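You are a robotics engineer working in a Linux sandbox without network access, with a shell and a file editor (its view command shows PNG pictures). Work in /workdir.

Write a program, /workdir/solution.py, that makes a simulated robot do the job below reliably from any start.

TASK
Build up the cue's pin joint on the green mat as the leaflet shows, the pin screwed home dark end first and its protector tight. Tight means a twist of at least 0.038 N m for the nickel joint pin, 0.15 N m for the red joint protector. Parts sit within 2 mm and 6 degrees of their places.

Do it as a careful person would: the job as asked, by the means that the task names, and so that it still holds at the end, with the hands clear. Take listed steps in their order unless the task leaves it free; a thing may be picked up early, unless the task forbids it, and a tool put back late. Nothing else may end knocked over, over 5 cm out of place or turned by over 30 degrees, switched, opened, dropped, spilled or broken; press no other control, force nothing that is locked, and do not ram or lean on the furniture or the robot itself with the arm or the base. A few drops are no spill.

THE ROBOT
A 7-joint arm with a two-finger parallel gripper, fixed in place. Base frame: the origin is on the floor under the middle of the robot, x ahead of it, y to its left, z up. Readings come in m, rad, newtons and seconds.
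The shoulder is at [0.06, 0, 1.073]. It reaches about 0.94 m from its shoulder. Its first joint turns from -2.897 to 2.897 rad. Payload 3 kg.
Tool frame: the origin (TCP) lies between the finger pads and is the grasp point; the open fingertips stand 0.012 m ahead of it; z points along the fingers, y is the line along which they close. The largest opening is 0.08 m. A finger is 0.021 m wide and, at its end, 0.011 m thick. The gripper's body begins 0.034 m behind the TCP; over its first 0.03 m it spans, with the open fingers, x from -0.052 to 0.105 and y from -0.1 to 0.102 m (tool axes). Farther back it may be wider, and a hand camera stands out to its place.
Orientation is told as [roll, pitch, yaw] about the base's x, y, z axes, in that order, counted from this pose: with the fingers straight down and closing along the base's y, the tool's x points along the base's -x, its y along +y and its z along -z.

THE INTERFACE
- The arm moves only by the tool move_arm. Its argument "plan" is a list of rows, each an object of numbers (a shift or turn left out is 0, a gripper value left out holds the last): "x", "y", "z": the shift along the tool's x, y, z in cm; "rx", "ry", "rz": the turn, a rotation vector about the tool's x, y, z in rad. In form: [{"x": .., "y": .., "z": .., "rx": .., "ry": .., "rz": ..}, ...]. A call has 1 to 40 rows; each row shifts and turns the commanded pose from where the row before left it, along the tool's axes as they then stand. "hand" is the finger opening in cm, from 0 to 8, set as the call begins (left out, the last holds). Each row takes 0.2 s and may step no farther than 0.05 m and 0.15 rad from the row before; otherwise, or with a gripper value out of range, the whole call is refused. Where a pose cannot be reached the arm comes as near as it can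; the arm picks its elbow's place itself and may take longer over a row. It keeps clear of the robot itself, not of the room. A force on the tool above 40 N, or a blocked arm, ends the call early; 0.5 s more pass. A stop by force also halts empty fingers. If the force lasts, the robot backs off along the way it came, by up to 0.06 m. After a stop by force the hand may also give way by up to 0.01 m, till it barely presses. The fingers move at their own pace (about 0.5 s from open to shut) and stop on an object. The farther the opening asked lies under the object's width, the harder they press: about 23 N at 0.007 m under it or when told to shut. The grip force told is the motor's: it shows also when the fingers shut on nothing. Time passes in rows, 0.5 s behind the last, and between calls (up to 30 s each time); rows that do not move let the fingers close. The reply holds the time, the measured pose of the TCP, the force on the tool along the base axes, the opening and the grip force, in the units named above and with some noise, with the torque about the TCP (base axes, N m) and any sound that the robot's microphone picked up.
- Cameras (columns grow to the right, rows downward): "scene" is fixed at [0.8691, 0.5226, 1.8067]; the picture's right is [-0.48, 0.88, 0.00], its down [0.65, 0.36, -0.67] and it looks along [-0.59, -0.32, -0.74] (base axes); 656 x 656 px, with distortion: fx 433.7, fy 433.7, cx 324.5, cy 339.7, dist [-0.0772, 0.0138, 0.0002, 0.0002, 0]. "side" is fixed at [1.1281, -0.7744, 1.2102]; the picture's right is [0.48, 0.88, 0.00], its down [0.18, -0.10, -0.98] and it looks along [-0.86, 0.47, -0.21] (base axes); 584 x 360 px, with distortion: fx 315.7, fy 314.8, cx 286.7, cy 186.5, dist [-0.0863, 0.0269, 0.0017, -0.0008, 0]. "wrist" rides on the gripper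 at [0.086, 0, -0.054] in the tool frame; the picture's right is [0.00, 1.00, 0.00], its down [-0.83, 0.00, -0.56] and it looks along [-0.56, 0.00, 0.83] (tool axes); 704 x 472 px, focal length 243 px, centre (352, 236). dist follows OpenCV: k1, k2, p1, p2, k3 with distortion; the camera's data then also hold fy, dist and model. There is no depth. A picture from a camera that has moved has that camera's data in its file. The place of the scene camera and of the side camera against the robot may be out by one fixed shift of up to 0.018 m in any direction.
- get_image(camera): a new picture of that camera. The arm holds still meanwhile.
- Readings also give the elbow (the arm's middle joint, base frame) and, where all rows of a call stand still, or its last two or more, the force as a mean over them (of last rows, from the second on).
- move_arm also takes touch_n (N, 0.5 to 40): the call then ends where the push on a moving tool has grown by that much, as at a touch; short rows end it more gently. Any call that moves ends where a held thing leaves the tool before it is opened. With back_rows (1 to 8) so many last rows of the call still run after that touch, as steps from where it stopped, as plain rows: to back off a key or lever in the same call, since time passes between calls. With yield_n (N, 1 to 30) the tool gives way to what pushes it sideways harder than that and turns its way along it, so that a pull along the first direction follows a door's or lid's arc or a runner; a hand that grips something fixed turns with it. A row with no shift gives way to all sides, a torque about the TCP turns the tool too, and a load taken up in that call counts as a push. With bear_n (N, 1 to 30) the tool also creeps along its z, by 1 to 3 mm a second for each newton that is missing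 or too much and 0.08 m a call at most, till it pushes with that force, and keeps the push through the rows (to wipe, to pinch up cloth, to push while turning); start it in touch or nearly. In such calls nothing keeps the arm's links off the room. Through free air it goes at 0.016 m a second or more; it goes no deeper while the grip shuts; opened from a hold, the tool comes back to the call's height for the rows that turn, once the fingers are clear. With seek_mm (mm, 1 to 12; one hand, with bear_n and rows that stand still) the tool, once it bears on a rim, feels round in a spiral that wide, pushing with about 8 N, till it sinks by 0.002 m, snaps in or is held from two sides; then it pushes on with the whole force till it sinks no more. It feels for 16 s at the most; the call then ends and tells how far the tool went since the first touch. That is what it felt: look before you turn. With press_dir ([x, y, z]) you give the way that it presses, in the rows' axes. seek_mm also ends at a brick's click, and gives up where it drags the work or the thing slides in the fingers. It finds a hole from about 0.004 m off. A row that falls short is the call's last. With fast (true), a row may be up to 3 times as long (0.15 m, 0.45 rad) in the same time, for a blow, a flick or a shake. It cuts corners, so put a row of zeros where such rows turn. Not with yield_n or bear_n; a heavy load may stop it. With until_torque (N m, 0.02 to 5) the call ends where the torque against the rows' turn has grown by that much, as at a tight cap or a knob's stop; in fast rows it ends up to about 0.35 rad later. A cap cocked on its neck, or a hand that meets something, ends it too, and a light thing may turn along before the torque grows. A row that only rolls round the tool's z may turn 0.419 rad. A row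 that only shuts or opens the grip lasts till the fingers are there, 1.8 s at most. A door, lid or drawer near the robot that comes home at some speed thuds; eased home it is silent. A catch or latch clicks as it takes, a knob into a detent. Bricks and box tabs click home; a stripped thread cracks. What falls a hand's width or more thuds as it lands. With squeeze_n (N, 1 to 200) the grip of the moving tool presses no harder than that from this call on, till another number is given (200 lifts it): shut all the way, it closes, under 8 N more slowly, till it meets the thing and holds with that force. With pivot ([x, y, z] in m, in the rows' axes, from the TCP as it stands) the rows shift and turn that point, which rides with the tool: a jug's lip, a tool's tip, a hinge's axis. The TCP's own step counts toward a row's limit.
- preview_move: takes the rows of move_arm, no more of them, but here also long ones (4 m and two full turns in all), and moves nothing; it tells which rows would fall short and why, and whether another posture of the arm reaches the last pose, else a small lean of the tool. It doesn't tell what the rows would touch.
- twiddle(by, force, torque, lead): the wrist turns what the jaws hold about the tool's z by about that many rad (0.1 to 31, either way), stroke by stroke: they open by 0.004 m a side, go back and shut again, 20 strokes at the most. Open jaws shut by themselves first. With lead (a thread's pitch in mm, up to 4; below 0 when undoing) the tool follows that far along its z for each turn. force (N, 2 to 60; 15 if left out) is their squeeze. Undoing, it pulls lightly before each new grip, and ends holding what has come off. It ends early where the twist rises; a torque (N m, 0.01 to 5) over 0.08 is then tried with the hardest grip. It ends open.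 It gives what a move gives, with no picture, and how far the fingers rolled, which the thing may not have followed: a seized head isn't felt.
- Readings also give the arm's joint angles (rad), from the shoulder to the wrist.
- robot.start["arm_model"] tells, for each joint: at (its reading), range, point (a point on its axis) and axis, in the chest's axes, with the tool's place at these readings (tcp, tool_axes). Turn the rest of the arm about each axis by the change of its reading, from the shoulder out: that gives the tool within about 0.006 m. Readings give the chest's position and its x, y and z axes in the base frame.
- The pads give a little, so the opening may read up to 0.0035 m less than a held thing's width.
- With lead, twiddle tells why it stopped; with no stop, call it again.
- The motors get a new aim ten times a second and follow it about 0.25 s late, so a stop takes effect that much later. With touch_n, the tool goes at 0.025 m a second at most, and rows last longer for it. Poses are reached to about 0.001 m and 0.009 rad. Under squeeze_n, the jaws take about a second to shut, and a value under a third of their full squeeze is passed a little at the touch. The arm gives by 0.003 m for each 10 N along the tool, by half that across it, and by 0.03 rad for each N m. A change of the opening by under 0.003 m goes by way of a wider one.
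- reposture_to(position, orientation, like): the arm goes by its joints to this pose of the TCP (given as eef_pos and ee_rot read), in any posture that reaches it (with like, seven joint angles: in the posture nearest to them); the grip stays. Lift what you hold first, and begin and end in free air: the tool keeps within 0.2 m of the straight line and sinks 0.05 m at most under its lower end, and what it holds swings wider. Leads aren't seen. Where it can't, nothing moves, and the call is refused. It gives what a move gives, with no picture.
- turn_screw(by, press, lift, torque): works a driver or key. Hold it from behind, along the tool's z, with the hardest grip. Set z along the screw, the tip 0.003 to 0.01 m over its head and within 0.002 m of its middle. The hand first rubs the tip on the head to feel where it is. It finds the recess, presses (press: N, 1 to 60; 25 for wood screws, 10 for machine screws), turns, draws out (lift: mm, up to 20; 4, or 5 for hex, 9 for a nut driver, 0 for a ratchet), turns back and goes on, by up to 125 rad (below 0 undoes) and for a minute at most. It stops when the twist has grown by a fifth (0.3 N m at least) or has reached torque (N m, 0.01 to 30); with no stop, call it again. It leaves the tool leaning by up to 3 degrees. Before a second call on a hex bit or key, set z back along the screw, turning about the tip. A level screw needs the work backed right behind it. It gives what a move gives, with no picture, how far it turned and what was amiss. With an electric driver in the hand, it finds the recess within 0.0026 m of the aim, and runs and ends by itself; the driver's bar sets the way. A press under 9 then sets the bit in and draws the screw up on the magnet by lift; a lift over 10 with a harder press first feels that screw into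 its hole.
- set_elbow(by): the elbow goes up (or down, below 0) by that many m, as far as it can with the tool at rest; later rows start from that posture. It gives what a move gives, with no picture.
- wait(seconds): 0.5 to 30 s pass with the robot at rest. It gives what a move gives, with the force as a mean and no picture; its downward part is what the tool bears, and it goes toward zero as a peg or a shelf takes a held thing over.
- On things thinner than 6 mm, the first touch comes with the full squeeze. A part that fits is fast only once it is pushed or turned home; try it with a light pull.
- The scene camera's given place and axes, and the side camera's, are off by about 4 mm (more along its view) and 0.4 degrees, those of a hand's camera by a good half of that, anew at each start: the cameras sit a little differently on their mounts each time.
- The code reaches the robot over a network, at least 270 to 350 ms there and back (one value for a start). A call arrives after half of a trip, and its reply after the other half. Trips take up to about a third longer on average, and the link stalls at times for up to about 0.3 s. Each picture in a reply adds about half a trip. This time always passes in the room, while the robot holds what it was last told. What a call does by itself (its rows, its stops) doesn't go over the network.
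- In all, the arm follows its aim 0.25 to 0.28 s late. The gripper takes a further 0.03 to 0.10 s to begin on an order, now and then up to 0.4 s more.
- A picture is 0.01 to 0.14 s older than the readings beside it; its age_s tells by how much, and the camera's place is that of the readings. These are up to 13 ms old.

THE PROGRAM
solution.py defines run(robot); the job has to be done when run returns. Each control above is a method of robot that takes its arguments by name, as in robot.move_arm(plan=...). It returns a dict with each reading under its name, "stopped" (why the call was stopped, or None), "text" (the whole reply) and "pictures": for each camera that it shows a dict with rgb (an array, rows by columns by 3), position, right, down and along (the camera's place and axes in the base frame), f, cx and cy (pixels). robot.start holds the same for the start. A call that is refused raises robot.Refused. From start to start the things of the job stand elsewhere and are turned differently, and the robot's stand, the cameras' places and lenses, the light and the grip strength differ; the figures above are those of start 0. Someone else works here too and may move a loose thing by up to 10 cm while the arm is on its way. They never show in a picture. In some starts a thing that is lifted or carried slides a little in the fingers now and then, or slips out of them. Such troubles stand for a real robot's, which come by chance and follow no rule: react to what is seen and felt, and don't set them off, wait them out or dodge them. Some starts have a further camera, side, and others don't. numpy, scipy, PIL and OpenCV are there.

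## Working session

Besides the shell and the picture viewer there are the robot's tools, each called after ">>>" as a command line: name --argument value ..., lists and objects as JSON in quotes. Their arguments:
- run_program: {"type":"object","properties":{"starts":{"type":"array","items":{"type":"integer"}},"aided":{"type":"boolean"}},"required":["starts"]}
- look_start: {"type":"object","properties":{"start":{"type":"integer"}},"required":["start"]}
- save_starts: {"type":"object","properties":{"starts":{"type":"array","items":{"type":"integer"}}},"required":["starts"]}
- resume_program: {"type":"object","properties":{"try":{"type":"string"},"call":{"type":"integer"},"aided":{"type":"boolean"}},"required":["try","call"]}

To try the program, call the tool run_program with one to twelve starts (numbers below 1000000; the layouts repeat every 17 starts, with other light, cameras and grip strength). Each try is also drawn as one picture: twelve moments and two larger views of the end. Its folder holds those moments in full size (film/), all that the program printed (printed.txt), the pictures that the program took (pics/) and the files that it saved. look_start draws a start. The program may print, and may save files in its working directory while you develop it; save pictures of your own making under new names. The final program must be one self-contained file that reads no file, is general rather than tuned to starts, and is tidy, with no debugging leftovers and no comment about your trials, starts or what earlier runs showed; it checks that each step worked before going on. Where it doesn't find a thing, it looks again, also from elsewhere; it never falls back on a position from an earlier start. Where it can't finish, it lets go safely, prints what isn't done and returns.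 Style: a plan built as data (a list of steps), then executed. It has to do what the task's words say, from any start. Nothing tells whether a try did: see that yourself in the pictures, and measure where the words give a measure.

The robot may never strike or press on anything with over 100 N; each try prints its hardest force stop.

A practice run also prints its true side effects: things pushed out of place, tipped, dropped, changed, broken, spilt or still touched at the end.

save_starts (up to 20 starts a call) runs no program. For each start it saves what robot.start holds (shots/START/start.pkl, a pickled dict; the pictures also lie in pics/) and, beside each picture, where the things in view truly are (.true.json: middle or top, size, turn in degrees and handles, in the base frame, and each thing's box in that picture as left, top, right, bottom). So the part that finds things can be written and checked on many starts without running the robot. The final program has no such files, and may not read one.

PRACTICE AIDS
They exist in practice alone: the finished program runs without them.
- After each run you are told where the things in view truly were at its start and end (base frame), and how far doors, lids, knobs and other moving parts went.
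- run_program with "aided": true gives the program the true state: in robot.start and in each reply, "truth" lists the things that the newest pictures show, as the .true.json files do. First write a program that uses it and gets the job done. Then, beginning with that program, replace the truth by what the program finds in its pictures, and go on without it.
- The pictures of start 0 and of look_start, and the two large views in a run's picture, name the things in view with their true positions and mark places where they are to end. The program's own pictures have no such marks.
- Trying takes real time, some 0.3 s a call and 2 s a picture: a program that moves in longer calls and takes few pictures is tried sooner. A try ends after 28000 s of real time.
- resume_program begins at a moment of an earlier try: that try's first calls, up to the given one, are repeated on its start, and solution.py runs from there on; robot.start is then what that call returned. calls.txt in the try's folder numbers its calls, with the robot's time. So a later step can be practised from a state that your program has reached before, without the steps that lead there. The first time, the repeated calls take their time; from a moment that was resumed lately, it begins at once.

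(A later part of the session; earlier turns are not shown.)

```bash
cd /workdir && cat src/f_arm.py && cat off.py && cat build.py && cat tq.py
```

```text
# --------------------------------------------------------------------------
# The arm, its hand and its camera
# --------------------------------------------------------------------------

SHOULDER = np.array([0.06, 0.0, 1.073])
TIP = 12 * MM
FULL_OPENING = 80 * MM
YAW_MIDDLE, YAW_PLAY = 0.78, 2.85
BULGES, BULGE_RADIUS = np.array([(0, 55.5, -78), (0, -53.5, -84)]) * MM, 55.5 * MM


def hand_boxes(opening, closed):
    """Boxes (low and high corner) that hold the hand as it closes from one opening to another.

    The first two are the fingertips.
    """
    inner, outer = closed / 2 / MM, opening / 2 / MM
    fingers = [((-10.5, inner, -8), (10.5, outer + 14, 12)), ((-10.5, inner, -20), (10.5, outer + 20, -8)),
               ((-10.5, inner, -34), (10.5, outer + 27, -20))]
    boxes = [np.sort(np.multiply(box, [1, side, 1]), 0) for box in fingers for side in (1, -1)]
    boxes += [((-32, -104, -100), (32, 104, -34)), ((-54, -17, -81), (0, 17, -45)),
              ((26, -14, -98), (80, 14, -62)), ((72, -14, -84), (107, 14, -49)), ((-55, -90, -250), (55, 55, -100))]
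    return np.array(boxes, float) * MM


def box_corners(boxes):
    picks = np.array(list(np.ndindex(2, 2, 2)))
    return boxes[:, picks, np.arange(3)]


def hand_points(opening):
    """Points on the outside of the hand; the first sixteen are those of the fingertips."""
    ways = unit([way for way in product((-1, 0, 1), repeat=3) if any(way)])
    bulges = BULGES[:, None] + 1.05 * BULGE_RADIUS * ways
    return np.concatenate([box_corners(hand_boxes(opening, 0.0)).reshape(-1, 3), *bulges])


def pad_edges(opening):
    """Edges of the finger pads that the hand camera sees, in the tool frame."""
    half = opening / 2 / MM
    segments = np.array([[(8.7, 2, 9.1), (8.7, 11, 9.1)], [(-8.7, 2, -5.65), (-8.7, 8, -5.65)],
                         [(8.7, 9.27, -5), (8.7, 9.27, 8.5)], [(8.7, 14.14, -4), (8.7, 14.14, 8)],
                         [(8, 8.28, -5.65), (-8, 8.28, -5.65)]]) + (0, half, 0)
    return straight_edges(np.concatenate([segments, segments * [1, -1, 1]]) * MM, 1.5 * MM)


def bearing_of(point):
    return float(np.arctan2(point[1] - SHOULDER[1], point[0] - SHOULDER[0]))


def wrist_yaw(pose):
    """A pose's yaw, counted so that a change between two of them stays in the wrist's range."""
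    middle = bearing_of(pose.origin) + YAW_MIDDLE
    return middle + wrap(pose.yaw - middle)


def within_reach(pose):
    """Whether the arm's length and the wrist's range allow a pose."""
    ray = pose.to_world([0, 0, -0.21]) - SHOULDER
    along = ray @ pose.axes[:, 2]
    stretch = np.hypot(np.sqrt(ray @ ray - along ** 2) - 0.088, along)
    play = YAW_PLAY - 0.5 * tilt_of(pose.axes[:, 2])
    return stretch < 0.710 and abs(wrist_yaw(pose) - bearing_of(pose.origin) - YAW_MIDDLE) < play


def poses_between(start, goal, step, angle=0.14):
    """Poses on the straight way from start (left out) to goal, at most a step and an angle apart."""
    yaws = wrist_yaw(start), wrist_yaw(goal)
    leans = [turn(-yaw * UP) @ pose.axes for yaw, pose in zip(yaws, (start, goal))]
    tipping, shift = rotation_between(*leans), goal.origin - start.origin
    swing = np.linalg.norm(tipping) + abs(yaws[1] - yaws[0])
    count = int(np.ceil(max(np.linalg.norm(shift) / step, swing / angle, 1)))
    return [Frame(start.origin + share * shift,
                  turn(np.interp(share, (0, 1), yaws) * UP) @ leans[0] @ turn(share * tipping))
            for share in np.arange(1, count + 1) / count]


class Arm:
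    """Moves the hand to poses in the base frame and takes calibrated pictures."""

    def __init__(self, robot):
        self.robot, self.reading = robot, robot.start
        self.aim = self.pose
        self.given_mounts, self.mount, self.roll = [], None, None

    @property
    def pose(self):
        axes = Rotation.from_euler("xyz", self.reading["ee_rot"]).as_matrix() @ FINGERS_DOWN
        return Frame(np.array(self.reading["eef_pos"], float), axes)

    @property
    def opening(self):
        return self.reading["grip_width"]

    def call(self, control, **arguments):
        """Use a control after which the arm's aim is where it stands; tells why it stopped, if it did."""
        self.reading = getattr(self.robot, control)(**arguments)
        self.aim = self.pose
        return self.reading["stopped"]

    def rows(self, goals, step, angle=0.14):
        """The rows that lead through goals, with a rest at each."""
        poses = [self.aim]
        for goal in goals:
            poses += poses_between(poses[-1], goal, step, angle) + [goal]
        changes = [np.append(100 * a.to_local(b.origin), rotation_between(a.axes, b.axes))
                   for a, b in zip(poses, poses[1:])]
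        return [dict(zip(("x", "y", "z", "rx", "ry", "rz"), change.tolist())) for change in changes]

    def can_reach(self, *goals):
        reply = self.robot.preview_move(plan=self.rows(goals, 0.3, 0.45))
        return "would fall short" not in reply

    def go(self, *goals, step=0.04, **options):
        """Move through poses in free air."""
        rows = self.rows(goals, step)
        for first in range(0, len(rows), 40):
            stopped = self.call("move_arm", plan=rows[first:first + 40], **options)
            if stopped:
                raise Trouble(f"a move was stopped ({stopped})")
        self.arrive(goals[-1])

    def arrive(self, goal):
        """Take a goal as the aim, drawn toward the readings so that their noise averages out."""
        miss, twist = self.pose.origin - goal.origin, rotation_between(goal.axes, self.pose.axes)
        if np.linalg.norm(miss) > 8 * MM or np.linalg.norm(twist) > 0.05:
            raise Trouble("the hand did not get to its goal")
        self.aim = Frame(goal.origin + miss * [0.3, 0.3, 0.2], goal.axes @ turn(0.3 * twist))

    def feel_toward(self, goal, force, step):
        """Move straight toward a pose until a touch; tells whether there was one."""
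        start, way = self.aim, unit(goal.origin - self.aim.origin)
        rows = self.rows([goal], max(step, np.linalg.norm(goal.origin - start.origin) / 38))
        if not self.call("move_arm", plan=rows, touch_n=force):
            self.arrive(goal)
            return False
        self.aim = start.shifted(way * (way @ (self.pose.origin - start.origin)))
        return True

    def press(self, force, rows, shift=(0, 0, 0), **options):
        """Bear down with a force, on the spot or along a level shift."""
        row = dict(zip("xyz", (shift @ self.aim.axes * 100 / rows).tolist()))
        down = (-UP @ self.aim.axes).tolist()
        return self.call("move_arm", plan=[row] * rows, bear_n=force, press_dir=down, **options)

    def touch_down(self, pose):
        """Feel for the surface and stay just clear of it, since fingers that drag on it jam.

        Tells whether the hand then stands at the height of a pose.
        """
        touched = self.feel_toward(pose.shifted(-3 * MM * UP), 1.5, 0.35 * MM)
        aim = self.aim
        if touched:
            self.press(1.5, 4)
            for lift in (1.1 * MM, 0.5 * MM, 0.5 * MM):
                self.call("move_arm", plan=self.rows([self.aim.shifted(lift * UP)], 1.0) + [{}] * 4)
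                if self.reading["mean force"][2] < 0.4:
                    break
        self.aim = aim.at_height(self.pose.origin[2])
        return abs(self.aim.origin[2] - pose.origin[2]) < 3.5 * MM

    def holds(self, width):
        return abs(self.opening - (width - 1.2 * MM)) < 2.5 * MM

    def set_fingers(self, opening):
        aim = self.aim
        if not self.call("move_arm", plan=[{}] * 3, hand=100 * min(opening, FULL_OPENING)):
            self.aim = aim

    def shoot(self):
        """A picture of the hand camera, as given."""
        picture = self.robot.get_image(camera="wrist")["pictures"]["wrist"]
        self.given_mounts.append(self.pose.inverse().compose(camera_of(picture)))
        return picture

    def given_mount(self):
        return Frame(np.mean([mount.origin for mount in self.given_mounts], 0),
                     Rotation.from_matrix([mount.axes for mount in self.given_mounts]).mean().as_matrix())

    def calibrate(self, pictures):
        """Find the camera's true place on the hand from the open fingers in its pictures."""
        given = self.given_mount()
        views = [View(picture, given) for picture in pictures]
        points, steps = pad_edges(self.opening)

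        def edges_at(changes, _):
            rolls = turn(changes[:, 3:] * given.axes[:, 2])
            return (points - given.origin - changes[:, None, :3]) @ rolls + given.origin, steps @ rolls

        change, _ = fit_edges(views, edges_at, np.zeros(4), np.array([2.5, 2.5, 2.5, 4]) * MM)
        self.roll = turn([0, 0, change[3]])
        self.mount = Frame(given.origin + change[:3], given.axes @ self.roll)

    def look(self):
        """A view from the hand camera with the hand masked, and the hand's pose in it."""
        picture = self.shoot()
        given = camera_of(picture)
        told = given.compose(self.given_mount().inverse())
        hand = Frame((told.origin + self.pose.origin) / 2, given.axes @ self.roll @ self.mount.axes.T)
        view = View(picture, hand.compose(self.mount))
        for corners in box_corners(hand_boxes(self.opening, self.opening)[:7]):
            view.hide(hand.to_world(corners))
        return view, hand


# dev only: what gets a part on after a first gentle push has failed?
_rs=np.random.default_rng(int(_time.time()*1e3)%9999)
def _second(j,kind):
    force={'A':2,'B':3.5,'C':2,'D':3}[kind]
    if kind in 'AB': j.arm.press(force,12,yield_n=1)
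    else:
        down=-UP@j.arm.aim.axes
        rows=[dict(zip(('rx','ry','rz'),(0.04*s*down).tolist())) for s in (1,1,-1,-1,-1,-1,1,1,1,1,-1,-1)]
        j.arm.call('move_arm',plan=rows,bear_n=force,press_dir=down.tolist(),yield_n=1,pivot=j.held.foot.tolist())
    j.sink(2,FITS[j.held.shape].rests,1)
def _trials(j,sh,n):
    fit=FITS[sh]; done=0
    while done<n:
        j.fetch(sh); yaw=bearing_of(j.cue)+0.4; j.bring_over_cue(yaw)
        while done<n:
            done+=1; off=_rs.normal(0,0.6*MM,2)
            pose=upright_pose(j.held,yaw,j.on_cue(fit.meets)+np.append(off,0)); j.arm.go(pose.at_height(j.arm.aim.origin[2]))
            j.arm.feel_toward(pose.shifted(-9*MM*UP),1.5,1.5*MM); j.sink(2,fit.meets-9*MM,1); d1=fit.meets-j.foot_height(); F=j.arm.reading['mean force']; kind='-'; d=d1
            if d1<7*MM:
                kind='ABCD'[done%4]; _second(j,kind); d=fit.meets-j.foot_height()
            if d<7*MM: j.learn_from_miss()
            else: j.look()
            tilt=_T.get(sh.name,{}).get('tilt',-1)
            log('TRIAL',sh.name.split()[0],kind,'on' if d>7*MM else 'miss','d1 %.1f d %.1f side %.1f tilt %s'%(d1*1000,d*1000,np.hypot(*F[:2]),tilt))
            if d>7*MM: j.arm.call('move_arm',plan=[{'z':-(d+7*MM)*100/14}]*14,yield_n=1)
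            else: j.arm.go(j.arm.aim.shifted((7*MM+max(0,d))*UP),step=0.004)
            j.check_hold()
            if tilt>4: break
            if d>7*MM: j.bring_over_cue(yaw)
        j.let_go()
PLAN[2:]=[('t',_trials,BRASS,44),('t',_trials,COLLAR,24),('t',_trials,PIN,24)]; ATTEMPTS=2
import glob,sys
t=''.join(open(f).read().rstrip('\n')+'\n\n\n' for f in sorted(glob.glob('/workdir/src/*.py'))).rstrip('\n')+'\n'
if 'final' not in sys.argv:
    t+=open('/workdir/hooks.py').read()
    for f in sys.argv[1:]: t+=open(f).read()
open('/workdir/solution.py','w').write(t); compile(t,'s','exec'); print(t.count('\n'),'lines')


# dev only: is it left at the stop?
def _angle(j,sh):
    r=j.arm.robot.get_image(camera='wrist'); t=[t for t in r['truth'] if t['name']==sh.name]
    return t[0].get('yaw') if t else None
def _a(j,sh): log('ANGLE',sh.name,_angle(j,sh))
def _probe(j,sh):
    a=_angle(j,sh); j.take_hold(sh); b=_angle(j,sh); j.arm.call('move_arm',plan=[{'rz':0.02}]*15)
    log('PROBE',sh.name,'left',a,'gripped',b,'after 0.3 rad more',_angle(j,sh)); j.arm.set_fingers(2*sh.radius+16*MM); j.rise()
PLAN[12:12]=[('p',_probe,PROTECTOR)]; PLAN[11:11]=[('a',_a,PROTECTOR)]; PLAN[9:9]=[('p',_probe,PIN)]; PLAN[8:8]=[('a',_a,PIN)]
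```

```bash
cd /workdir && cat src/a_head.py src/b_view.py src/c_shapes.py
```

```text
"""Build the cue's pin joint on the green mat.

The hand camera is calibrated against the finger pads, the parts are found by
fitting their shapes to the edges in several pictures, and each is then put on
the cue by touch, in the leaflet's order. PLAN, at the end, lists the steps.
"""
from dataclasses import dataclass, replace
from itertools import product

import cv2
import numpy as np
from scipy.spatial.transform import Rotation

MM = 0.001
UP = np.array([0.0, 0.0, 1.0])
FINGERS_DOWN = np.diag([-1.0, 1.0, -1.0])


class Trouble(Exception):
    """A step went wrong in a way that another attempt may mend."""


# --------------------------------------------------------------------------
# Geometry
# --------------------------------------------------------------------------

def unit(v):
    v = np.asarray(v, float)
    return v / np.maximum(np.linalg.norm(v, axis=-1, keepdims=True), 1e-12)


def turn(rotvec):
    return Rotation.from_rotvec(rotvec).as_matrix()


def rotation_between(axes, other):
    """The rotation vector, in the first axes, that turns them into the other."""
    return Rotation.from_matrix(axes.T @ other).as_rotvec()


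def heading(angle):
    return np.array([np.cos(angle), np.sin(angle), 0.0])


def wrap(angle):
    return (angle + np.pi) % (2 * np.pi) - np.pi


def tilt_of(axis):
    """Angle between an axis, taken either way round, and the vertical."""
    return float(np.arccos(min(1.0, abs(axis[2]))))


def across(axis):
    """Two unit vectors square to each axis and to one another."""
    helper = np.where(np.abs(axis[..., 2:]) < 0.9, UP, [1.0, 0.0, 0.0])
    first = unit(np.cross(helper, axis))
    return first, np.cross(axis, first)


def hand_axes(yaw, lean=0.0):
    """Tool axes with the camera looking toward yaw and the fingers leaning that way."""
    return turn(yaw * UP) @ FINGERS_DOWN @ turn([0.0, -lean, 0.0])


@dataclass
class Frame:
    """A place and three axes (the columns of axes)."""
    origin: np.ndarray
    axes: np.ndarray

    def to_world(self, points):
        return np.asarray(points, float) @ self.axes.T + self.origin

    def to_local(self, points):
        return (np.asarray(points, float) - self.origin) @ self.axes

    def compose(self, inner):
        return Frame(self.to_world(inner.origin), self.axes @ inner.axes)

    def inverse(self):
        return Frame(-self.origin @ self.axes, self.axes.T)

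    def shifted(self, by):
        return Frame(self.origin + by, self.axes)

    def at_height(self, height):
        return Frame(np.append(self.origin[:2], height), self.axes)

    @property
    def yaw(self):
        return float(np.arctan2(-self.axes[0, 1], self.axes[1, 1]))


def level_frame(origin, yaw):
    return Frame(np.asarray(origin, float), turn(yaw * UP))


# --------------------------------------------------------------------------
# Pictures
# --------------------------------------------------------------------------

def sample(image, pixels, method=cv2.INTER_LINEAR):
    """Values of an image at an array of (column, row) positions."""
    flat = np.asarray(pixels, np.float32).reshape(-1, 2)
    count = len(flat)
    flat = np.pad(flat, ((0, 512 - count % 512), (0, 0))).reshape(-1, 512, 2)
    values = cv2.remap(image, flat, None, method, borderMode=cv2.BORDER_REPLICATE)
    values = values.reshape(-1, *image.shape[2:])[:count]
    return values.reshape(np.shape(pixels)[:-1] + image.shape[2:])


def tones(rgb):
    """Logarithmic brightness and two colour differences, which shade leaves alone."""
    r, g, b = np.moveaxis(np.log(rgb + 14.0), -1, 0)
    return np.stack([(r + g + b) / 3, r - g, g - b], -1).astype(np.float32)


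def grain(tone):
    """Products (xx, yy, xy) of the tone's gradient, evened out in strength."""
    products = np.zeros(tone.shape, np.float32)
    for channel in np.moveaxis(tone, -1, 0):
        dx, dy = (cv2.Scharr(channel, -1, *order, scale=0.1) for order in ((1, 0), (0, 1)))
        for index, (first, second) in enumerate(((dx, dx), (dy, dy), (dx, dy))):
            products[..., index] += first * second
    size = np.sqrt(products[..., :1] + products[..., 1:2]) + 1e-6
    products /= size * (size + 0.25)
    return products


def camera_of(picture):
    axes = np.column_stack([picture["right"], picture["down"], picture["along"]])
    return Frame(np.array(picture["position"], float), Rotation.from_matrix(axes).as_matrix())


class View:
    """A picture together with its camera."""

    def __init__(self, picture, camera=None):
        self.tone = tones(cv2.GaussianBlur(np.asarray(picture["rgb"], np.float32)[..., :3], (0, 0), 0.55))
        self.camera = camera or camera_of(picture)
        self.focal = np.array([picture["f"], picture.get("fy") or picture["f"]])
        self.centre = np.array([picture["cx"], picture["cy"]]) - 0.5
        self.distortion = picture.get("dist")
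        self.clear = np.zeros(self.tone.shape[:2], np.uint8)
        self.clear[3:-3, 3:-3] = 1
        self.grains, self.likeness = {}, {}
        self.green = np.clip((-self.tone[..., 1] - 0.15) / 0.15, 0, 1) * (self.tone[..., 2] > 0.08)

    def balance(self, mat_tone):
        """Take the mat's tone as the origin of all tones."""
        self.tone = self.tone - np.float32(mat_tone)
        self.likeness = {}

    def like(self, shape):
        """Image of how well each pixel's tone suits a shape, 0 to 1."""
        if shape not in self.likeness:
            off = (self.tone - np.float32(shape.tone)) / np.float32(shape.spread)
            self.likeness = dict(list(self.likeness.items())[-2:])
            self.likeness[shape] = np.exp(-0.5 * np.einsum("ijk,ijk->ij", off, off))
        return self.likeness[shape]

    def grain_at(self, pixels, blur):
        """The blurred grain at pixels. It is kept in bytes, and at twice the picture's size while sharp."""
        if not self.grains:
            products = grain(cv2.resize(self.tone, None, fx=2, fy=2, interpolation=cv2.INTER_CUBIC))
            products[..., 2] += 0.5
            self.grains[0] = cv2.convertScaleAbs(products, alpha=250)
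        if blur not in self.grains:
            blurred = cv2.GaussianBlur(self.grains[0], (0, 0), 2 * blur)
            self.grains[blur] = cv2.resize(blurred, None, fx=0.5, fy=0.5, interpolation=cv2.INTER_AREA)
        return sample(self.grains[blur], pixels if blur else 2 * pixels + 0.5) / 250 - [0, 0, 0.5]

    def pixels(self, local):
        """Picture positions of points given in the camera's axes."""
        flat = local[..., :2] / np.maximum(local[..., 2:], 1e-3)
        if self.distortion is not None:
            k1, k2, _, _, k3 = self.distortion
            r2 = np.minimum(np.sum(flat * flat, -1, keepdims=True), 2.0)
            flat = flat * (1 + r2 * (k1 + r2 * (k2 + r2 * k3)))
        return np.clip(flat * self.focal + self.centre, -9999, 9999)

    def project(self, points):
        return self.pixels(self.camera.to_local(points))

    def hide(self, corners):
        """Mark what lies behind a convex body as not seen."""
        hull = cv2.convexHull(np.round(self.project(corners)).astype(np.int32))
        cv2.fillConvexPoly(self.clear, hull, 0)
        cv2.polylines(self.clear, [hull], True, 0, 3)

    def sees(self, pixels):
        return sample(self.clear, pixels, cv2.INTER_NEAREST) > 0

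    def read(self, image, points):
        """Values of an image of this view at points in space, and which of them are seen."""
        pixels = self.project(points)
        return sample(image, pixels), self.sees(pixels)

    def edge_support(self, edges, blur):
        """How much of the edges shows in the picture, running the same way, and their length, in pixels."""
        points, steps = edges
        pixels = self.project(points)
        dx, dy = np.moveaxis(10 * (self.project(points + 0.1 * steps) - pixels), -1, 0)
        length, seen = np.hypot(dx, dy) + 1e-9, self.sees(pixels)
        xx, yy, xy = np.moveaxis(self.grain_at(pixels, blur), -1, 0)
        shown = (xx * dy * dy + yy * dx * dx - 2 * xy * dx * dy) / length
        return np.sum(seen * shown, -1), np.sum(seen * length, -1)


def edge_score(views, edges_for, blur):
    """Share, up to 1, of a shape's edges that the views bear out."""
    shown, length = np.sum([view.edge_support(edges_for(view), blur) for view in views], 0)
    return shown / (length + 5.0)


def contrast(views, image_of, region_for):
    """Mean of an image at the inner points of a region less that at the outer ones, where seen."""
    sums = 0.0
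    for view in views:
        readings = [view.read(image_of(view), points) for points in region_for(view)]
        sums = sums + np.array([[(value * seen).mean(-1), seen.mean(-1)] for value, seen in readings])
    (inside, inside_seen), (outside, outside_seen) = sums
    return inside / (inside_seen + 0.3) - outside / (outside_seen + 0.01)


def search(score, start, spread, rounds=8, count=120):
    """Climb a score by drawing guesses ever closer about the best ones."""
    random = np.random.default_rng(0)
    spread = np.asarray(spread, float)
    mean, shape = np.zeros(len(spread)), np.eye(len(spread))
    for _ in range(rounds):
        draws = mean + random.standard_normal((count, len(spread))) @ np.linalg.cholesky(shape).T
        draws[0] = mean
        best = draws[np.argsort(-score(start + draws * spread))[:count // 8]]
        shape = 0.8 * (best - mean).T @ (best - mean) / len(best) + 0.1 * shape
        mean = best.mean(0)
    found = start + mean * spread
    return found, float(score(found[None])[0])


def fit_edges(views, edges_at, start, spread):
    """Parameters at which edges_at(parameters, view) best meets the views, and the score."""
    found, spread = np.asarray(start, float), np.asarray(spread, float)
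    for blur, share in ((1.2, 1.0), (0, 0.3)):
        found, score = search(lambda guesses: edge_score(views, lambda view: edges_at(guesses, view), blur),
                              found, spread * share)
    return found, score


def straight_edges(segments, spacing):
    """Points along line segments, each with the step that it stands for."""
    points, steps = [], []
    for start, end in np.asarray(segments, float):
        count = max(2, int(np.linalg.norm(end - start) / spacing))
        points.append(start + np.outer((np.arange(count) + 0.5) / count, end - start))
        steps.append(np.tile((end - start) / count, (count, 1)))
    return np.concatenate(points), np.concatenate(steps)


def placed(points, poses):
    """Points of a level thing at each of several poses (x, y, z, yaw)."""
    return points @ turn(poses[:, 3:4] * UP).transpose(0, 2, 1) + poses[:, None, :3]


def placed_edges(edges, poses):
    return placed(edges[0], poses), placed(edges[1], poses * [0, 0, 0, 1])


# --------------------------------------------------------------------------
# Round things
# --------------------------------------------------------------------------

@dataclass(frozen=True)
class Shape:
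    """A tube, or a rod where the bore is 0, with its tone against the mat's and the spread of it."""
    name: str
    radius: float
    bore: float
    length: float
    tone: tuple = ()
    spread: tuple = ()

    @property
    def thin(self):
        return self.length < self.radius


BLACK = Shape("black joint ring", 11.2 * MM, 8.4 * MM, 4 * MM, (-0.3, 0.48, -0.24), (0.45, 0.12, 0.08))
PURPLE = Shape("purple stitch ring", 11.3 * MM, 8.3 * MM, 6 * MM, (0.2, 0.69, -0.34), (0.7, 0.10, 0.07))
BRASS = Shape("brass joint ring", 11.3 * MM, 8.3 * MM, 4 * MM, (0.5, 0.57, -0.03), (0.7, 0.06, 0.09))
COLLAR = Shape("cream joint collar", 11.4 * MM, 8.1 * MM, 16 * MM, (0.65, 0.55, -0.22), (0.45, 0.06, 0.06))
PIN = Shape("nickel joint pin", 4.5 * MM, 0.0, 74 * MM, (0.2, 0.55, -0.22), (0.7, 0.08, 0.08))
PROTECTOR = Shape("red joint protector", 10.9 * MM, 0.0, 48 * MM, (-0.4, 1.35, -0.12), (0.9, 0.25, 0.2))
TENON = Shape("tenon", 7.8 * MM, 4.8 * MM, 30 * MM)
SHAFT = Shape("shaft", 11 * MM, 0.0, 24.7 * MM)
PEG = Shape("peg", 10 * MM, 0.0, 2 * 21 * MM)
HOLDER = Shape("pin holder", 10 * MM, 0.0, 2 * 30 * MM)
WOOD = Shape("wood", 0.0, 0.0, 0.0, (0.4, 0.73, 0.0), (0.5, 0.08, 0.09))
SCREWED = PIN, PROTECTOR

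# What the hand camera makes out of a part in the fingers, from its foot up.
CLOSE_UP = {ring: replace(ring, radius=10.9 * MM, bore=8.85 * MM) for ring in (BLACK, PURPLE, BRASS)}
CLOSE_UP[COLLAR] = replace(COLLAR, radius=10.95 * MM, bore=8.6 * MM)
CLOSE_UP[PIN] = Shape("pin's dark end", 3.9 * MM, 0.0, 22 * MM, (-0.7, 0.65, -0.18), (0.45, 0.2, 0.15))
CLOSE_UP[PROTECTOR] = replace(PROTECTOR, radius=10.4 * MM, length=30 * MM)


@dataclass
class Thing:
    """A shape somewhere. Where its ends differ, the axis points to the one that goes on top."""
    shape: Shape
    centre: np.ndarray
    axis: np.ndarray
    score: float = 0.0

    @property
    def foot(self):
        return self.centre - self.axis * self.shape.length / 2

    @property
    def lying(self):
        return tilt_of(self.axis) > 1.0

    def contains(self, point):
        """Whether a point lies well within the outer wall."""
        core = max(0.0, self.shape.length / 2 - 6 * MM)
        nearest = self.centre + self.axis * np.clip((point - self.centre) @ self.axis, -core, core)
        return np.linalg.norm(point - nearest) < 9 * MM

    def reshaped(self, shape):
        """Another shape on the same foot."""
        return replace(self, shape=shape, centre=self.foot + self.axis * shape.length / 2)

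    def out_of(self, frame):
        return replace(self, centre=frame.to_world(self.centre), axis=frame.axes @ self.axis)

    def within(self, frame):
        return self.out_of(frame.inverse())

    def skin(self, spacing=4 * MM):
        """Points on the outer wall."""
        radius, length = self.shape.radius, self.shape.length
        angles = np.linspace(0, 2 * np.pi, int(2 * np.pi * radius / spacing) + 1, endpoint=False)
        first, second = across(self.axis)
        rim = radius * (np.outer(np.cos(angles), first) + np.outer(np.sin(angles), second))
        levels = np.linspace(-length / 2, length / 2, int(length / spacing) + 2)
        return (self.centre + rim + levels[:, None, None] * self.axis).reshape(-1, 3)


def facing(centres, axes, eye):
    """For each tube: its axis and its radius toward the eye, a third direction, the eye's offsets."""
    ray = eye - centres
    height = np.sum(ray * axes, -1, keepdims=True)
    toward = ray - height * axes + 1e-7
    axes = axes * np.where(height < 0, -1.0, 1.0)
    distance = np.linalg.norm(toward, axis=-1, keepdims=True)
    toward = toward / distance
    return axes[:, None], toward[:, None], np.cross(axes, toward)[:, None], np.abs(height), distance


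def tube_edges(shape, centres, axes, eye):
    """Rims and outlines of tubes as seen from the eye; a hidden point gets no step."""
    up, toward, side, height, distance = facing(centres, axes, eye)
    half, count = shape.length / 2, 20
    angles = (np.arange(count) + 0.5) * 2 * np.pi / count
    cos, sin = np.cos(angles), np.sin(angles)
    outward = cos[:, None] * toward + sin[:, None] * side
    around = (cos[:, None] * side - sin[:, None] * toward) * 2 * np.pi / count
    front = cos > shape.radius / distance
    face = (height > half) & (cos > -2)
    rims = [(shape.radius, half, front | face), (shape.radius, -half, front)]
    if shape.bore:
        slant = distance / np.maximum(height, 1e-4)
        rims += [(shape.bore, half, face), (shape.bore, -half, cos < -slant * half / shape.bore)]
    points = [centres[:, None] + level * up + radius * outward for radius, level, _ in rims]
    steps = [radius * around * seen[..., None] for radius, _, seen in rims]
    count = int(shape.length / (4 * MM)) + 1
    levels = ((np.arange(count) + 0.5) / count - 0.5)[:, None] * shape.length
    graze = np.minimum(shape.radius / distance, 1.0)[..., None]
    for way in (-1, 1):
        flank = shape.radius * (graze * toward + way * np.sqrt(1 - graze ** 2) * side)
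        points.append(centres[:, None] + flank + levels * up)
        steps.append(np.repeat(up * shape.length / count, count, 1))
    return np.concatenate(points, 1), np.concatenate(steps, 1)


def tube_region(shape, centres, axes, eye):
    """Points that must show the tubes' own colour, and points just outside their outline."""
    up, toward, side, _, _ = facing(centres, axes, eye)
    angles = (np.arange(16) + 0.5) * np.pi / 8
    cos, sin = np.cos(angles)[:, None], np.sin(angles)[:, None]
    outward = cos * toward + sin * side
    half = shape.length / 2
    scatter = np.sin(np.arange(16) * 2.4)[:, None]
    wall = (shape.radius + shape.bore) / 2
    body = wall * outward + up * (half - 1 * MM) * (scatter if half > 5 * MM else 1.0)
    halo = (shape.radius + 3 * MM) * outward - np.sign(cos) * (half + 2 * MM) * up
    if half > 5 * MM:
        halo = np.concatenate([halo, (shape.radius + 3 * MM) * np.sign(sin) * side + scatter * half * up], 1)
    return centres[:, None] + body, centres[:, None] + halo


def varied(thing, changes):
    """Centres and axes of a thing shifted (x, y, z) and tipped (two ways) by each change."""
    first, second = across(thing.axis)
    axes = thing.axis + changes[:, 3:4] * first + changes[:, 4:5] * second
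    return thing.centre + changes[:, :3], unit(axes)
```

```bash
cd /workdir && cat src/d_scene.py src/e_parts.py
```

```text
# --------------------------------------------------------------------------
# The work place. Its frame lies on the bench under the cue, y away from the robot.
# --------------------------------------------------------------------------

@dataclass(frozen=True)
class Block:
    """A box that stands on the bench, about its frame's y offset."""
    half_x: float
    half_y: float
    height: float
    y: float = 0.0

    def edges(self, spacing, grown=0.0):
        """The outline of the top."""
        x, y = self.half_x + grown, self.half_y + grown
        corners = np.array([(-x, -y, 0), (x, -y, 0), (x, y, 0), (-x, y, 0)]) + (0, self.y, self.height)
        return straight_edges(np.stack([corners, np.roll(corners, 1, 0)], 1), spacing)

    def bands(self, spacing, offsets):
        return np.concatenate([self.edges(spacing, offset)[0] for offset in offsets])

    def top_points(self, spacing):
        x, y = np.meshgrid(*[np.linspace(-half, half, int(2 * half / spacing) + 2) for half in (self.half_x, self.half_y)])
        return np.column_stack([x.ravel(), y.ravel() + self.y, np.full(x.size, self.height)])

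    def skin(self, spacing=4 * MM):
        """Points on the top and the walls."""
        walls = [self.edges(spacing)[0] - drop * UP for drop in np.arange(8 * MM, self.height - 4 * MM, 8 * MM)]
        return np.concatenate([self.top_points(spacing), *walls])

    def covers(self, points, margin=0.0):
        return ((np.abs(points[..., 0]) < self.half_x + margin)
                & (np.abs(points[..., 1] - self.y) < self.half_y + margin))


MAT = Block(181.6 * MM, 189.6 * MM, 0.0, -53.4 * MM)
CLAMP = Block(52.3 * MM, 30.2 * MM, 27.3 * MM)
CLAMP_BOLTS = np.array(list(product((-44, -40, -36, 36, 40, 44), [-35.5], (10, 18)))) * MM
BOARD = Block(162 * MM, 32 * MM, 10 * MM)
PEG_PLACES = np.array([-135, -81, -27, 27, 81, 135]) * MM
HOLDER_PLACE = 81 * MM
SHOULDER_HEIGHT = 52 * MM
CUE_HEIGHT = 82 * MM
BAND_OFFSETS = np.array([3, 9, 20]) * MM


def rough_mat(view, height):
    """Middle and heading (up to a quarter turn) of the green mat in one picture, or None."""
    step = 4 * MM
    line = np.arange(-1.2, 1.2, step)
    rows = [view.read(view.green, np.column_stack(np.broadcast_arrays(line, y, height))) for y in line]
    green, seen = map(np.array, zip(*rows))
    mask = cv2.morphologyEx(((green > 0.5) & seen).astype(np.uint8), cv2.MORPH_OPEN, np.ones((2, 2)))
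    _, labels, stats, _ = cv2.connectedComponentsWithStats(mask)
    mask[stats[labels, cv2.CC_STAT_AREA] * step ** 2 < 0.004] = 0
    mask = cv2.morphologyEx(mask, cv2.MORPH_CLOSE, np.ones((21, 21)))
    patches = cv2.findContours(mask, cv2.RETR_EXTERNAL, cv2.CHAIN_APPROX_SIMPLE)[0]
    for patch in sorted(patches, key=cv2.contourArea, reverse=True):
        middle, sides, degrees = cv2.minAreaRect(patch)
        if min(sides) * step < MAT.half_x:
            continue
        scale = (MAT.half_x + MAT.half_y) / (np.mean(sides) * step)
        point = np.append(np.array(middle) * step - 1.2, height)
        point = view.camera.origin + scale * (point - view.camera.origin)
        square = max(sides) < 1.5 * min(sides) and cv2.contourArea(patch) > 0.5 * np.prod(sides)
        if square and 0.6 < scale < 1.5 and np.hypot(*point[:2]) < 1.0:
            return point, np.radians(degrees)
    return None


def find_station(views, middle, yaw):
    """Pose of the work place from the outlines of the mat and the clamp, or None."""
    green = np.concatenate([MAT.bands(0.05, -BAND_OFFSETS), CLAMP.bands(0.02, BAND_OFFSETS + 4 * MM)])
    other = np.concatenate([MAT.bands(0.05, BAND_OFFSETS), CLAMP.bands(0.02, -BAND_OFFSETS)])

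    def score(poses):
        region = placed(green, poses), placed(other, poses)
        return contrast(views, lambda view: view.green, lambda view: region)

    turns = yaw + np.arange(4) * np.pi / 2
    tries = [search(score, np.append(middle - MAT.y * heading(angle + np.pi / 2), angle), [0.02, 0.02, 0.02, 0.04])
             for angle in turns]
    pose, best = max(tries, key=lambda found: found[1])
    return refine_station(views, level_frame(pose[:3], pose[3]), 3 * MM) if best > 0.5 else None


def refine_station(views, station, spread):
    edges = [np.concatenate(both) for both in zip(MAT.edges(0.015), CLAMP.edges(0.005))]
    pose, _ = fit_edges(views, lambda poses, view: placed_edges(edges, poses),
                        np.append(station.origin, station.yaw), [spread] * 3 + [3 * spread])
    return level_frame(pose[:3], pose[3])


def find_cue(views, station):
    """The point on the bench under the cue's axis, from the outline of its tenon."""
    middle = (CUE_HEIGHT - TENON.length / 2) * UP

    def edges_at(centres, view):
        return tube_edges(TENON, centres, np.tile(UP, (len(centres), 1)), view.camera.origin)

    centre, _ = fit_edges(views, edges_at, station.origin + middle, [1.5 * MM, 1.5 * MM, 0.5 * MM])
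    return np.append(centre[:2], (centre[2] - middle[2] + station.origin[2]) / 2)


def mat_tone(views, station):
    points = station.to_world(MAT.bands(0.01, [-0.03, -0.06, -0.09]))
    samples = []
    for view in views:
        green, seen = view.read(view.green, points)
        samples.append(view.read(view.tone, points)[0][seen & (green > 0.9)])
    return np.median(np.concatenate(samples), 0)


def leaflet_foot(views, station):
    """A line (its x and y values) that the leaflet's foot keeps behind, from how far back the mat shows."""
    x, y = np.meshgrid(np.linspace(-0.17, 0.17, 18), np.arange(0.035, MAT.y + MAT.half_y, 0.005))
    points = station.to_world(np.stack([x, y, 0 * x], -1))
    readings = [view.read(view.green, points) for view in views]
    depths = np.where(sum(seen & (green > 0.7) for green, seen in readings) > 1, y, y[0]).max(0)
    return np.r_[-0.45, x[0], 0.45], np.r_[depths[0] - 0.1, depths, depths[-1] - 0.1]


def find_board(views, station):
    """Pose of the parts board, or None."""
    wood, other = BOARD.bands(0.03, -BAND_OFFSETS[:2]), BOARD.bands(0.03, BAND_OFFSETS[:2] + 3 * MM)

    def score(poses):
        region = placed(wood, poses), placed(other, poses)
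        return contrast(views[:3], lambda view: view.like(WOOD), lambda view: region)

    x, y, yaw = np.meshgrid(np.arange(-0.15, 0.151, 0.03), np.arange(-0.27, 0.1, 0.012), np.arange(-0.6, 0.61, 0.1))
    poses = np.column_stack([station.to_world(np.column_stack([x.flat, y.flat, 0 * x.ravel()])),
                             station.yaw + yaw.ravel()])
    pose, best = search(score, poses[np.argmax(score(poses))], [0.02, 0.02, 1e-6, 0.04])
    if best < 0.25:
        return None
    edges = BOARD.edges(0.008)
    pose, _ = fit_edges(views, lambda poses, view: placed_edges(edges, poses), pose, [3 * MM, 3 * MM, 1e-6, 0.01])
    return level_frame(pose[:3], pose[3])


# --------------------------------------------------------------------------
# Finding the parts
# --------------------------------------------------------------------------

FOUND_SCORE, SURE_SCORE = 0.38, 0.44


def colour_score(views, colour, shape, centres, axes):
    """How well tubes of a shape show the colour of a (possibly other) shape."""
    return np.maximum(0, contrast(views, lambda view: view.like(colour),
                                  lambda view: tube_region(shape, centres, axes, view.camera.origin)))


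def match_score(views, shape, centres, axes, blur=0):
    """How well tubes suit the views, in outline and in colour."""
    shown = edge_score(views, lambda view: tube_edges(shape, centres, axes, view.camera.origin), blur)
    return shown + 0.2 * np.sqrt(colour_score(views, shape, shape, centres, axes))


def scored(views, shape, centre, axis):
    """A thing with its match score, lowered for a ring of another ring's colour or a pin with no dark end."""
    pose = shape, centre[None], axis[None]
    thing = Thing(shape, centre, axis, match_score(views, *pose)[0])
    if shape.thin:
        own, *rivals = (colour_score(views, colour, *pose)[0] for colour in (shape, BLACK, PURPLE, BRASS))
        thing.score -= 0.25 * (max(own, *rivals) - own) / (max(own, *rivals) + 0.02)
    elif shape is PIN and thing.lying:
        thing.score -= 0.4 * np.clip(0.7 - max(footness(views, thing, way) for way in (axis, -axis)), 0, 0.7)
    return thing


def refit(views, thing, spread, blurs=(1.0, 0)):
    """The thing at its best match nearby; spread is that of x, y, z and the two ways of tipping."""
    change, spread = np.zeros(5), np.maximum(spread, 1e-9)
    for stage, blur in enumerate(blurs):
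        def score(changes):
            return (match_score(views, thing.shape, *varied(thing, changes), blur)
                    - 0.003 * np.sum((changes / spread) ** 2, -1))
        change, _ = search(score, change, spread * 0.4 ** stage, rounds=7, count=96)
    centres, axes = varied(thing, change[None])
    return scored(views, thing.shape, centres[0], axes[0])


def brightness(views, points, percentiles):
    """Percentiles of the brightness of points wherever they are seen."""
    readings = [view.read(view.tone, points) for view in views]
    values = [tone[0] for tones_read, seen in readings for tone in tones_read[seen]]
    return np.percentile(values or [np.nan], percentiles)


def footness(views, thing, way):
    """How much one end looks like the foot: the pin's is dark up to a bright band, the protector's shows a bore."""
    end = thing.centre + way * thing.shape.length / 2
    if thing.shape is PIN:
        tip, band = (brightness(views, end - np.outer(np.linspace(*span, 7) * MM, way), 50)
                     for span in ((4, 17), (25, 34)))
        return np.nan_to_num(band - tip)
    grid = np.mgrid[-3:4, -3:4].reshape(2, -1).T
    face = end + MM * grid[np.hypot(*grid.T) < 4] @ np.array(across(way))
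    dark, light = brightness([view for view in views if unit(view.camera.origin - end) @ way > 0.2], face, (10, 75))
    return np.nan_to_num(light - dark, nan=0.125)


def foot_first(views, thing):
    """The thing with its axis pointing away from the end that is, or must be, below."""
    if thing.lying and thing.shape in SCREWED:
        turned = footness(views, thing, thing.axis) > footness(views, thing, -thing.axis)
    else:
        turned = thing.axis[2] < 0
    return replace(thing, axis=-thing.axis) if turned else thing


def held_from_above(view, thing):
    """An upright part in the fingers, placed by its foot. It has slid up or down only if that fits clearly better."""
    foot = thing.reshaped(CLOSE_UP[thing.shape])
    kept, slid = (refit([view], foot, [2.5 * MM, 2.5 * MM, depth, 0, 0], blurs=(1.5, 0.7, 0)) for depth in (0, 3 * MM))
    return (slid if slid.score > kept.score + 0.05 else kept).reshaped(thing.shape)


def held_from_side(view, thing):
    """An upright part in the fingers, moved only by a clear shift across the line of sight."""
    shift = refit([view], thing, [1.5 * MM] * 3 + [0, 0], blurs=(1.5, 0.7, 0)).centre - thing.centre
    ray = unit(thing.centre - view.camera.origin)
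    shift -= ray * (ray @ shift)
    return replace(thing, centre=thing.centre + shift * (np.linalg.norm(shift) > 2.5 * MM))


def ring_response(views, points, step):
    """For a level grid of points: how clearly a circle of the rings' size shows about each."""
    x, y = step * np.mgrid[-10:11, -10:11][::-1]
    radius = np.hypot(x, y) + 1e-9
    band = np.exp(-0.5 * ((radius - BRASS.radius + 1 * MM) / (1.5 * MM)) ** 2) / radius ** 2
    kernels = band * (x * x - y * y), band * 2 * x * y
    total = 0.0
    for view in views:
        tone, seen = view.read(view.tone, points)
        xx, yy, xy = np.moveaxis(grain(tone) * seen[..., None], -1, 0)
        total = total + cv2.filter2D(xx - yy, -1, kernels[0]) + cv2.filter2D(2 * xy, -1, kernels[1])
    return total / len(views) / np.sum(band * radius ** 2)


class Bench:
    """What is known of the work place: the station, the parts board, the leaflet and the loose parts."""

    STEP = 1.5 * MM
    GRID = np.stack(np.meshgrid(np.arange(-0.30, 0.30, STEP), np.arange(-0.27, 0.12, STEP), [0.0]), -1)[:, :, 0]

    def __init__(self, station, board, leaflet):
        self.station, self.board, self.leaflet = station, board, leaflet
        self.parts = {}

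    def others(self, shape):
        return [thing for thing in self.parts.values() if thing.shape is not shape]

    def floor(self, points):
        """Height of the surface under points."""
        on_board = BOARD.covers(self.board.to_local(points))
        on_clamp = CLAMP.covers(self.station.to_local(points))
        return self.station.origin[2] + BOARD.height * on_board + CLAMP.height * on_clamp

    def grounded(self, shape, centres, axes):
        """Centres raised or lowered until the tubes' undersides touch the surface."""
        downhill = unit(axes * axes[..., 2:] - UP) * (np.abs(axes[..., 2:]) < 0.999)
        undersides = [centres + shape.radius * downhill + share * shape.length * axes
                      for share in np.linspace(-0.5, 0.5, 2 + int(shape.length / (10 * MM)))]
        return centres + UP * np.max([self.floor(points) - points[..., 2] for points in undersides], 0)[..., None]

    def rating(self, thing):
        """A thing's score, less something for a pose in which it would hardly rest."""
        tilt = tilt_of(thing.axis)
        gap = abs(thing.centre - self.grounded(thing.shape, thing.centre, thing.axis))[2]
        propped = BOARD.covers(self.board.to_local(thing.centre), 15 * MM) or any(
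            np.linalg.norm(thing.centre - other.centre) < 26 * MM for other in self.others(thing.shape))
        if thing.lying:
            doubt = 0.2 if thing.shape.thin else 0.0 if tilt > 1.56 else 0.03
        else:
            doubt = 0.0 if tilt < 0.01 else 0.03 if propped else 0.2
        return thing.score - doubt - 20 * max(0.0, gap - 3 * MM)

    def settle(self, views, thing):
        """Fit a thing freely, and again as standing or lying level if it nearly does."""
        if thing.shape is PIN and not thing.lying:
            return refit(views, thing, [1.5 * MM, 1.5 * MM, 0, 0, 0])
        fits = [refit(views, thing, [2.5 * MM, 2.5 * MM, 2 * MM, 0.15, 0.15])]
        centre, tilt = fits[0].centre, tilt_of(fits[0].axis)
        if not 0.3 < tilt < 1.3:
            axis = unit(fits[0].axis * [1, 1, 0]) if tilt > 1 else UP
            level = Thing(thing.shape, self.grounded(thing.shape, centre, axis), axis)
            level = refit(views, level, [2 * MM, 2 * MM, 1 * MM, 0.08 * (tilt > 1), 0])
            level = replace(level, centre=self.grounded(thing.shape, level.centre, level.axis))
            fits = [level] + fits * (0.1 < tilt < 1.5)
        return max(fits, key=self.rating)

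    def peaks(self, response, count):
        """The places on the bench where a response on the grid is highest."""
        places = []
        for _ in range(count):
            place = self.GRID[np.unravel_index(np.argmax(response), response.shape)]
            places.append(self.station.to_world(place))
            response = np.where(np.linalg.norm(self.GRID - place, axis=-1) < 0.018, -np.inf, response)
        return places

    def coloured_places(self, views, shape, heights, count):
        """Places about the mat where, at one of some heights in mm, the shape's colour gathers in all the views."""
        distance = self.STEP * np.hypot(*np.mgrid[-13:14, -13:14])
        inside = (distance < shape.radius + 1 * MM) & (distance > shape.bore - 3 * MM)
        outside = distance > shape.radius + 5 * MM
        responses = []
        for height in heights:
            points = self.station.to_world(self.GRID + height * MM * UP)
            values, seen = np.array([view.read(view.like(shape), points) for view in views]).swapaxes(0, 1)
            agreed = (np.sum(np.sqrt(values) * seen, 0) / (seen.sum(0) + 0.5)) ** 2
            within, around = (cv2.filter2D(agreed, -1, mask / mask.sum()) for mask in (inside, outside))
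            responses.append((within - around) / (around + 0.03))
        return self.peaks(np.max(responses, 0), count)

    def round_places(self, views, count):
        """Places about the mat where something round and flat lies, whatever its colour."""
        points = self.station.to_world(self.GRID)
        points[..., 2] = self.floor(points) + 3 * MM
        return self.peaks(ring_response(views, points, self.STEP), count)

    def likely_pose(self, views, shape, place, tilts):
        """The best pose of a shape near a place, at one of the given tilts."""
        count, step, reach = (1, 1.5, 6) if max(tilts) == 0 else (8, 3, 6) if max(tilts) < 1 else (15, 3, 6)
        slides = [0.0]
        if shape is PIN and count > 1:
            count, reach, slides = 40, 0, np.linspace(-0.4, 0.4, 9) * PIN.length
        shifts = np.mgrid[-reach:reach + 0.1:step, -reach:reach + 0.1:step, 0:1].reshape(3, -1).T * MM
        axes = [np.cos(tilt) * UP + np.sin(tilt) * heading(self.board.yaw + 2 * np.pi * k / count)
                for tilt in tilts for k in range(count)]
        poses = np.array([(place + shift + slide * axis, axis) for axis, shift, slide in product(axes, shifts, slides)])
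        centres, axes = self.grounded(shape, poses[:, 0], poses[:, 1]), poses[:, 1]
        best = np.argmax(match_score(views, shape, centres, axes, blur=0.6 if reach else 1.5))
        return scored(views, shape, centres[best], axes[best])

    def candidates(self, views, shape, round_places):
        """Matches for a shape that are none of the other known parts, the best first."""
        def ranked(things):
            sure = [other for other in self.others(shape) if other.score > SURE_SCORE]
            free = [thing for thing in things if not any(other.contains(thing.centre) for other in sure)]
            return sorted(free, key=self.rating, reverse=True)

        if shape is PIN:
            holder = self.board.to_world([HOLDER_PLACE, 0, BOARD.height + PIN.length / 2])
            standing = self.settle(views, Thing(PIN, holder, UP))
            if standing.score > FOUND_SCORE:
                return [standing]
            ways = [[np.pi / 2], [1.1, 1.25, 1.4]]
        else:
            ways = [[0.0], [0.5, 0.8]] + [[np.pi / 2]] * (not shape.thin)
        tries = list(product(self.coloured_places(views, shape, (4, 9, 14, 20), 6), ways))
        upright = round_places if shape.thin else self.coloured_places(views, shape, (35, 50, 65, 80), 2)
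        tries += [(place, [0.0]) for place in upright]
        poses = [self.likely_pose(views, shape, place, tilts) for place, tilts in tries]
        return ranked(self.settle(views, pose) for pose in ranked(poses)[:4])
```

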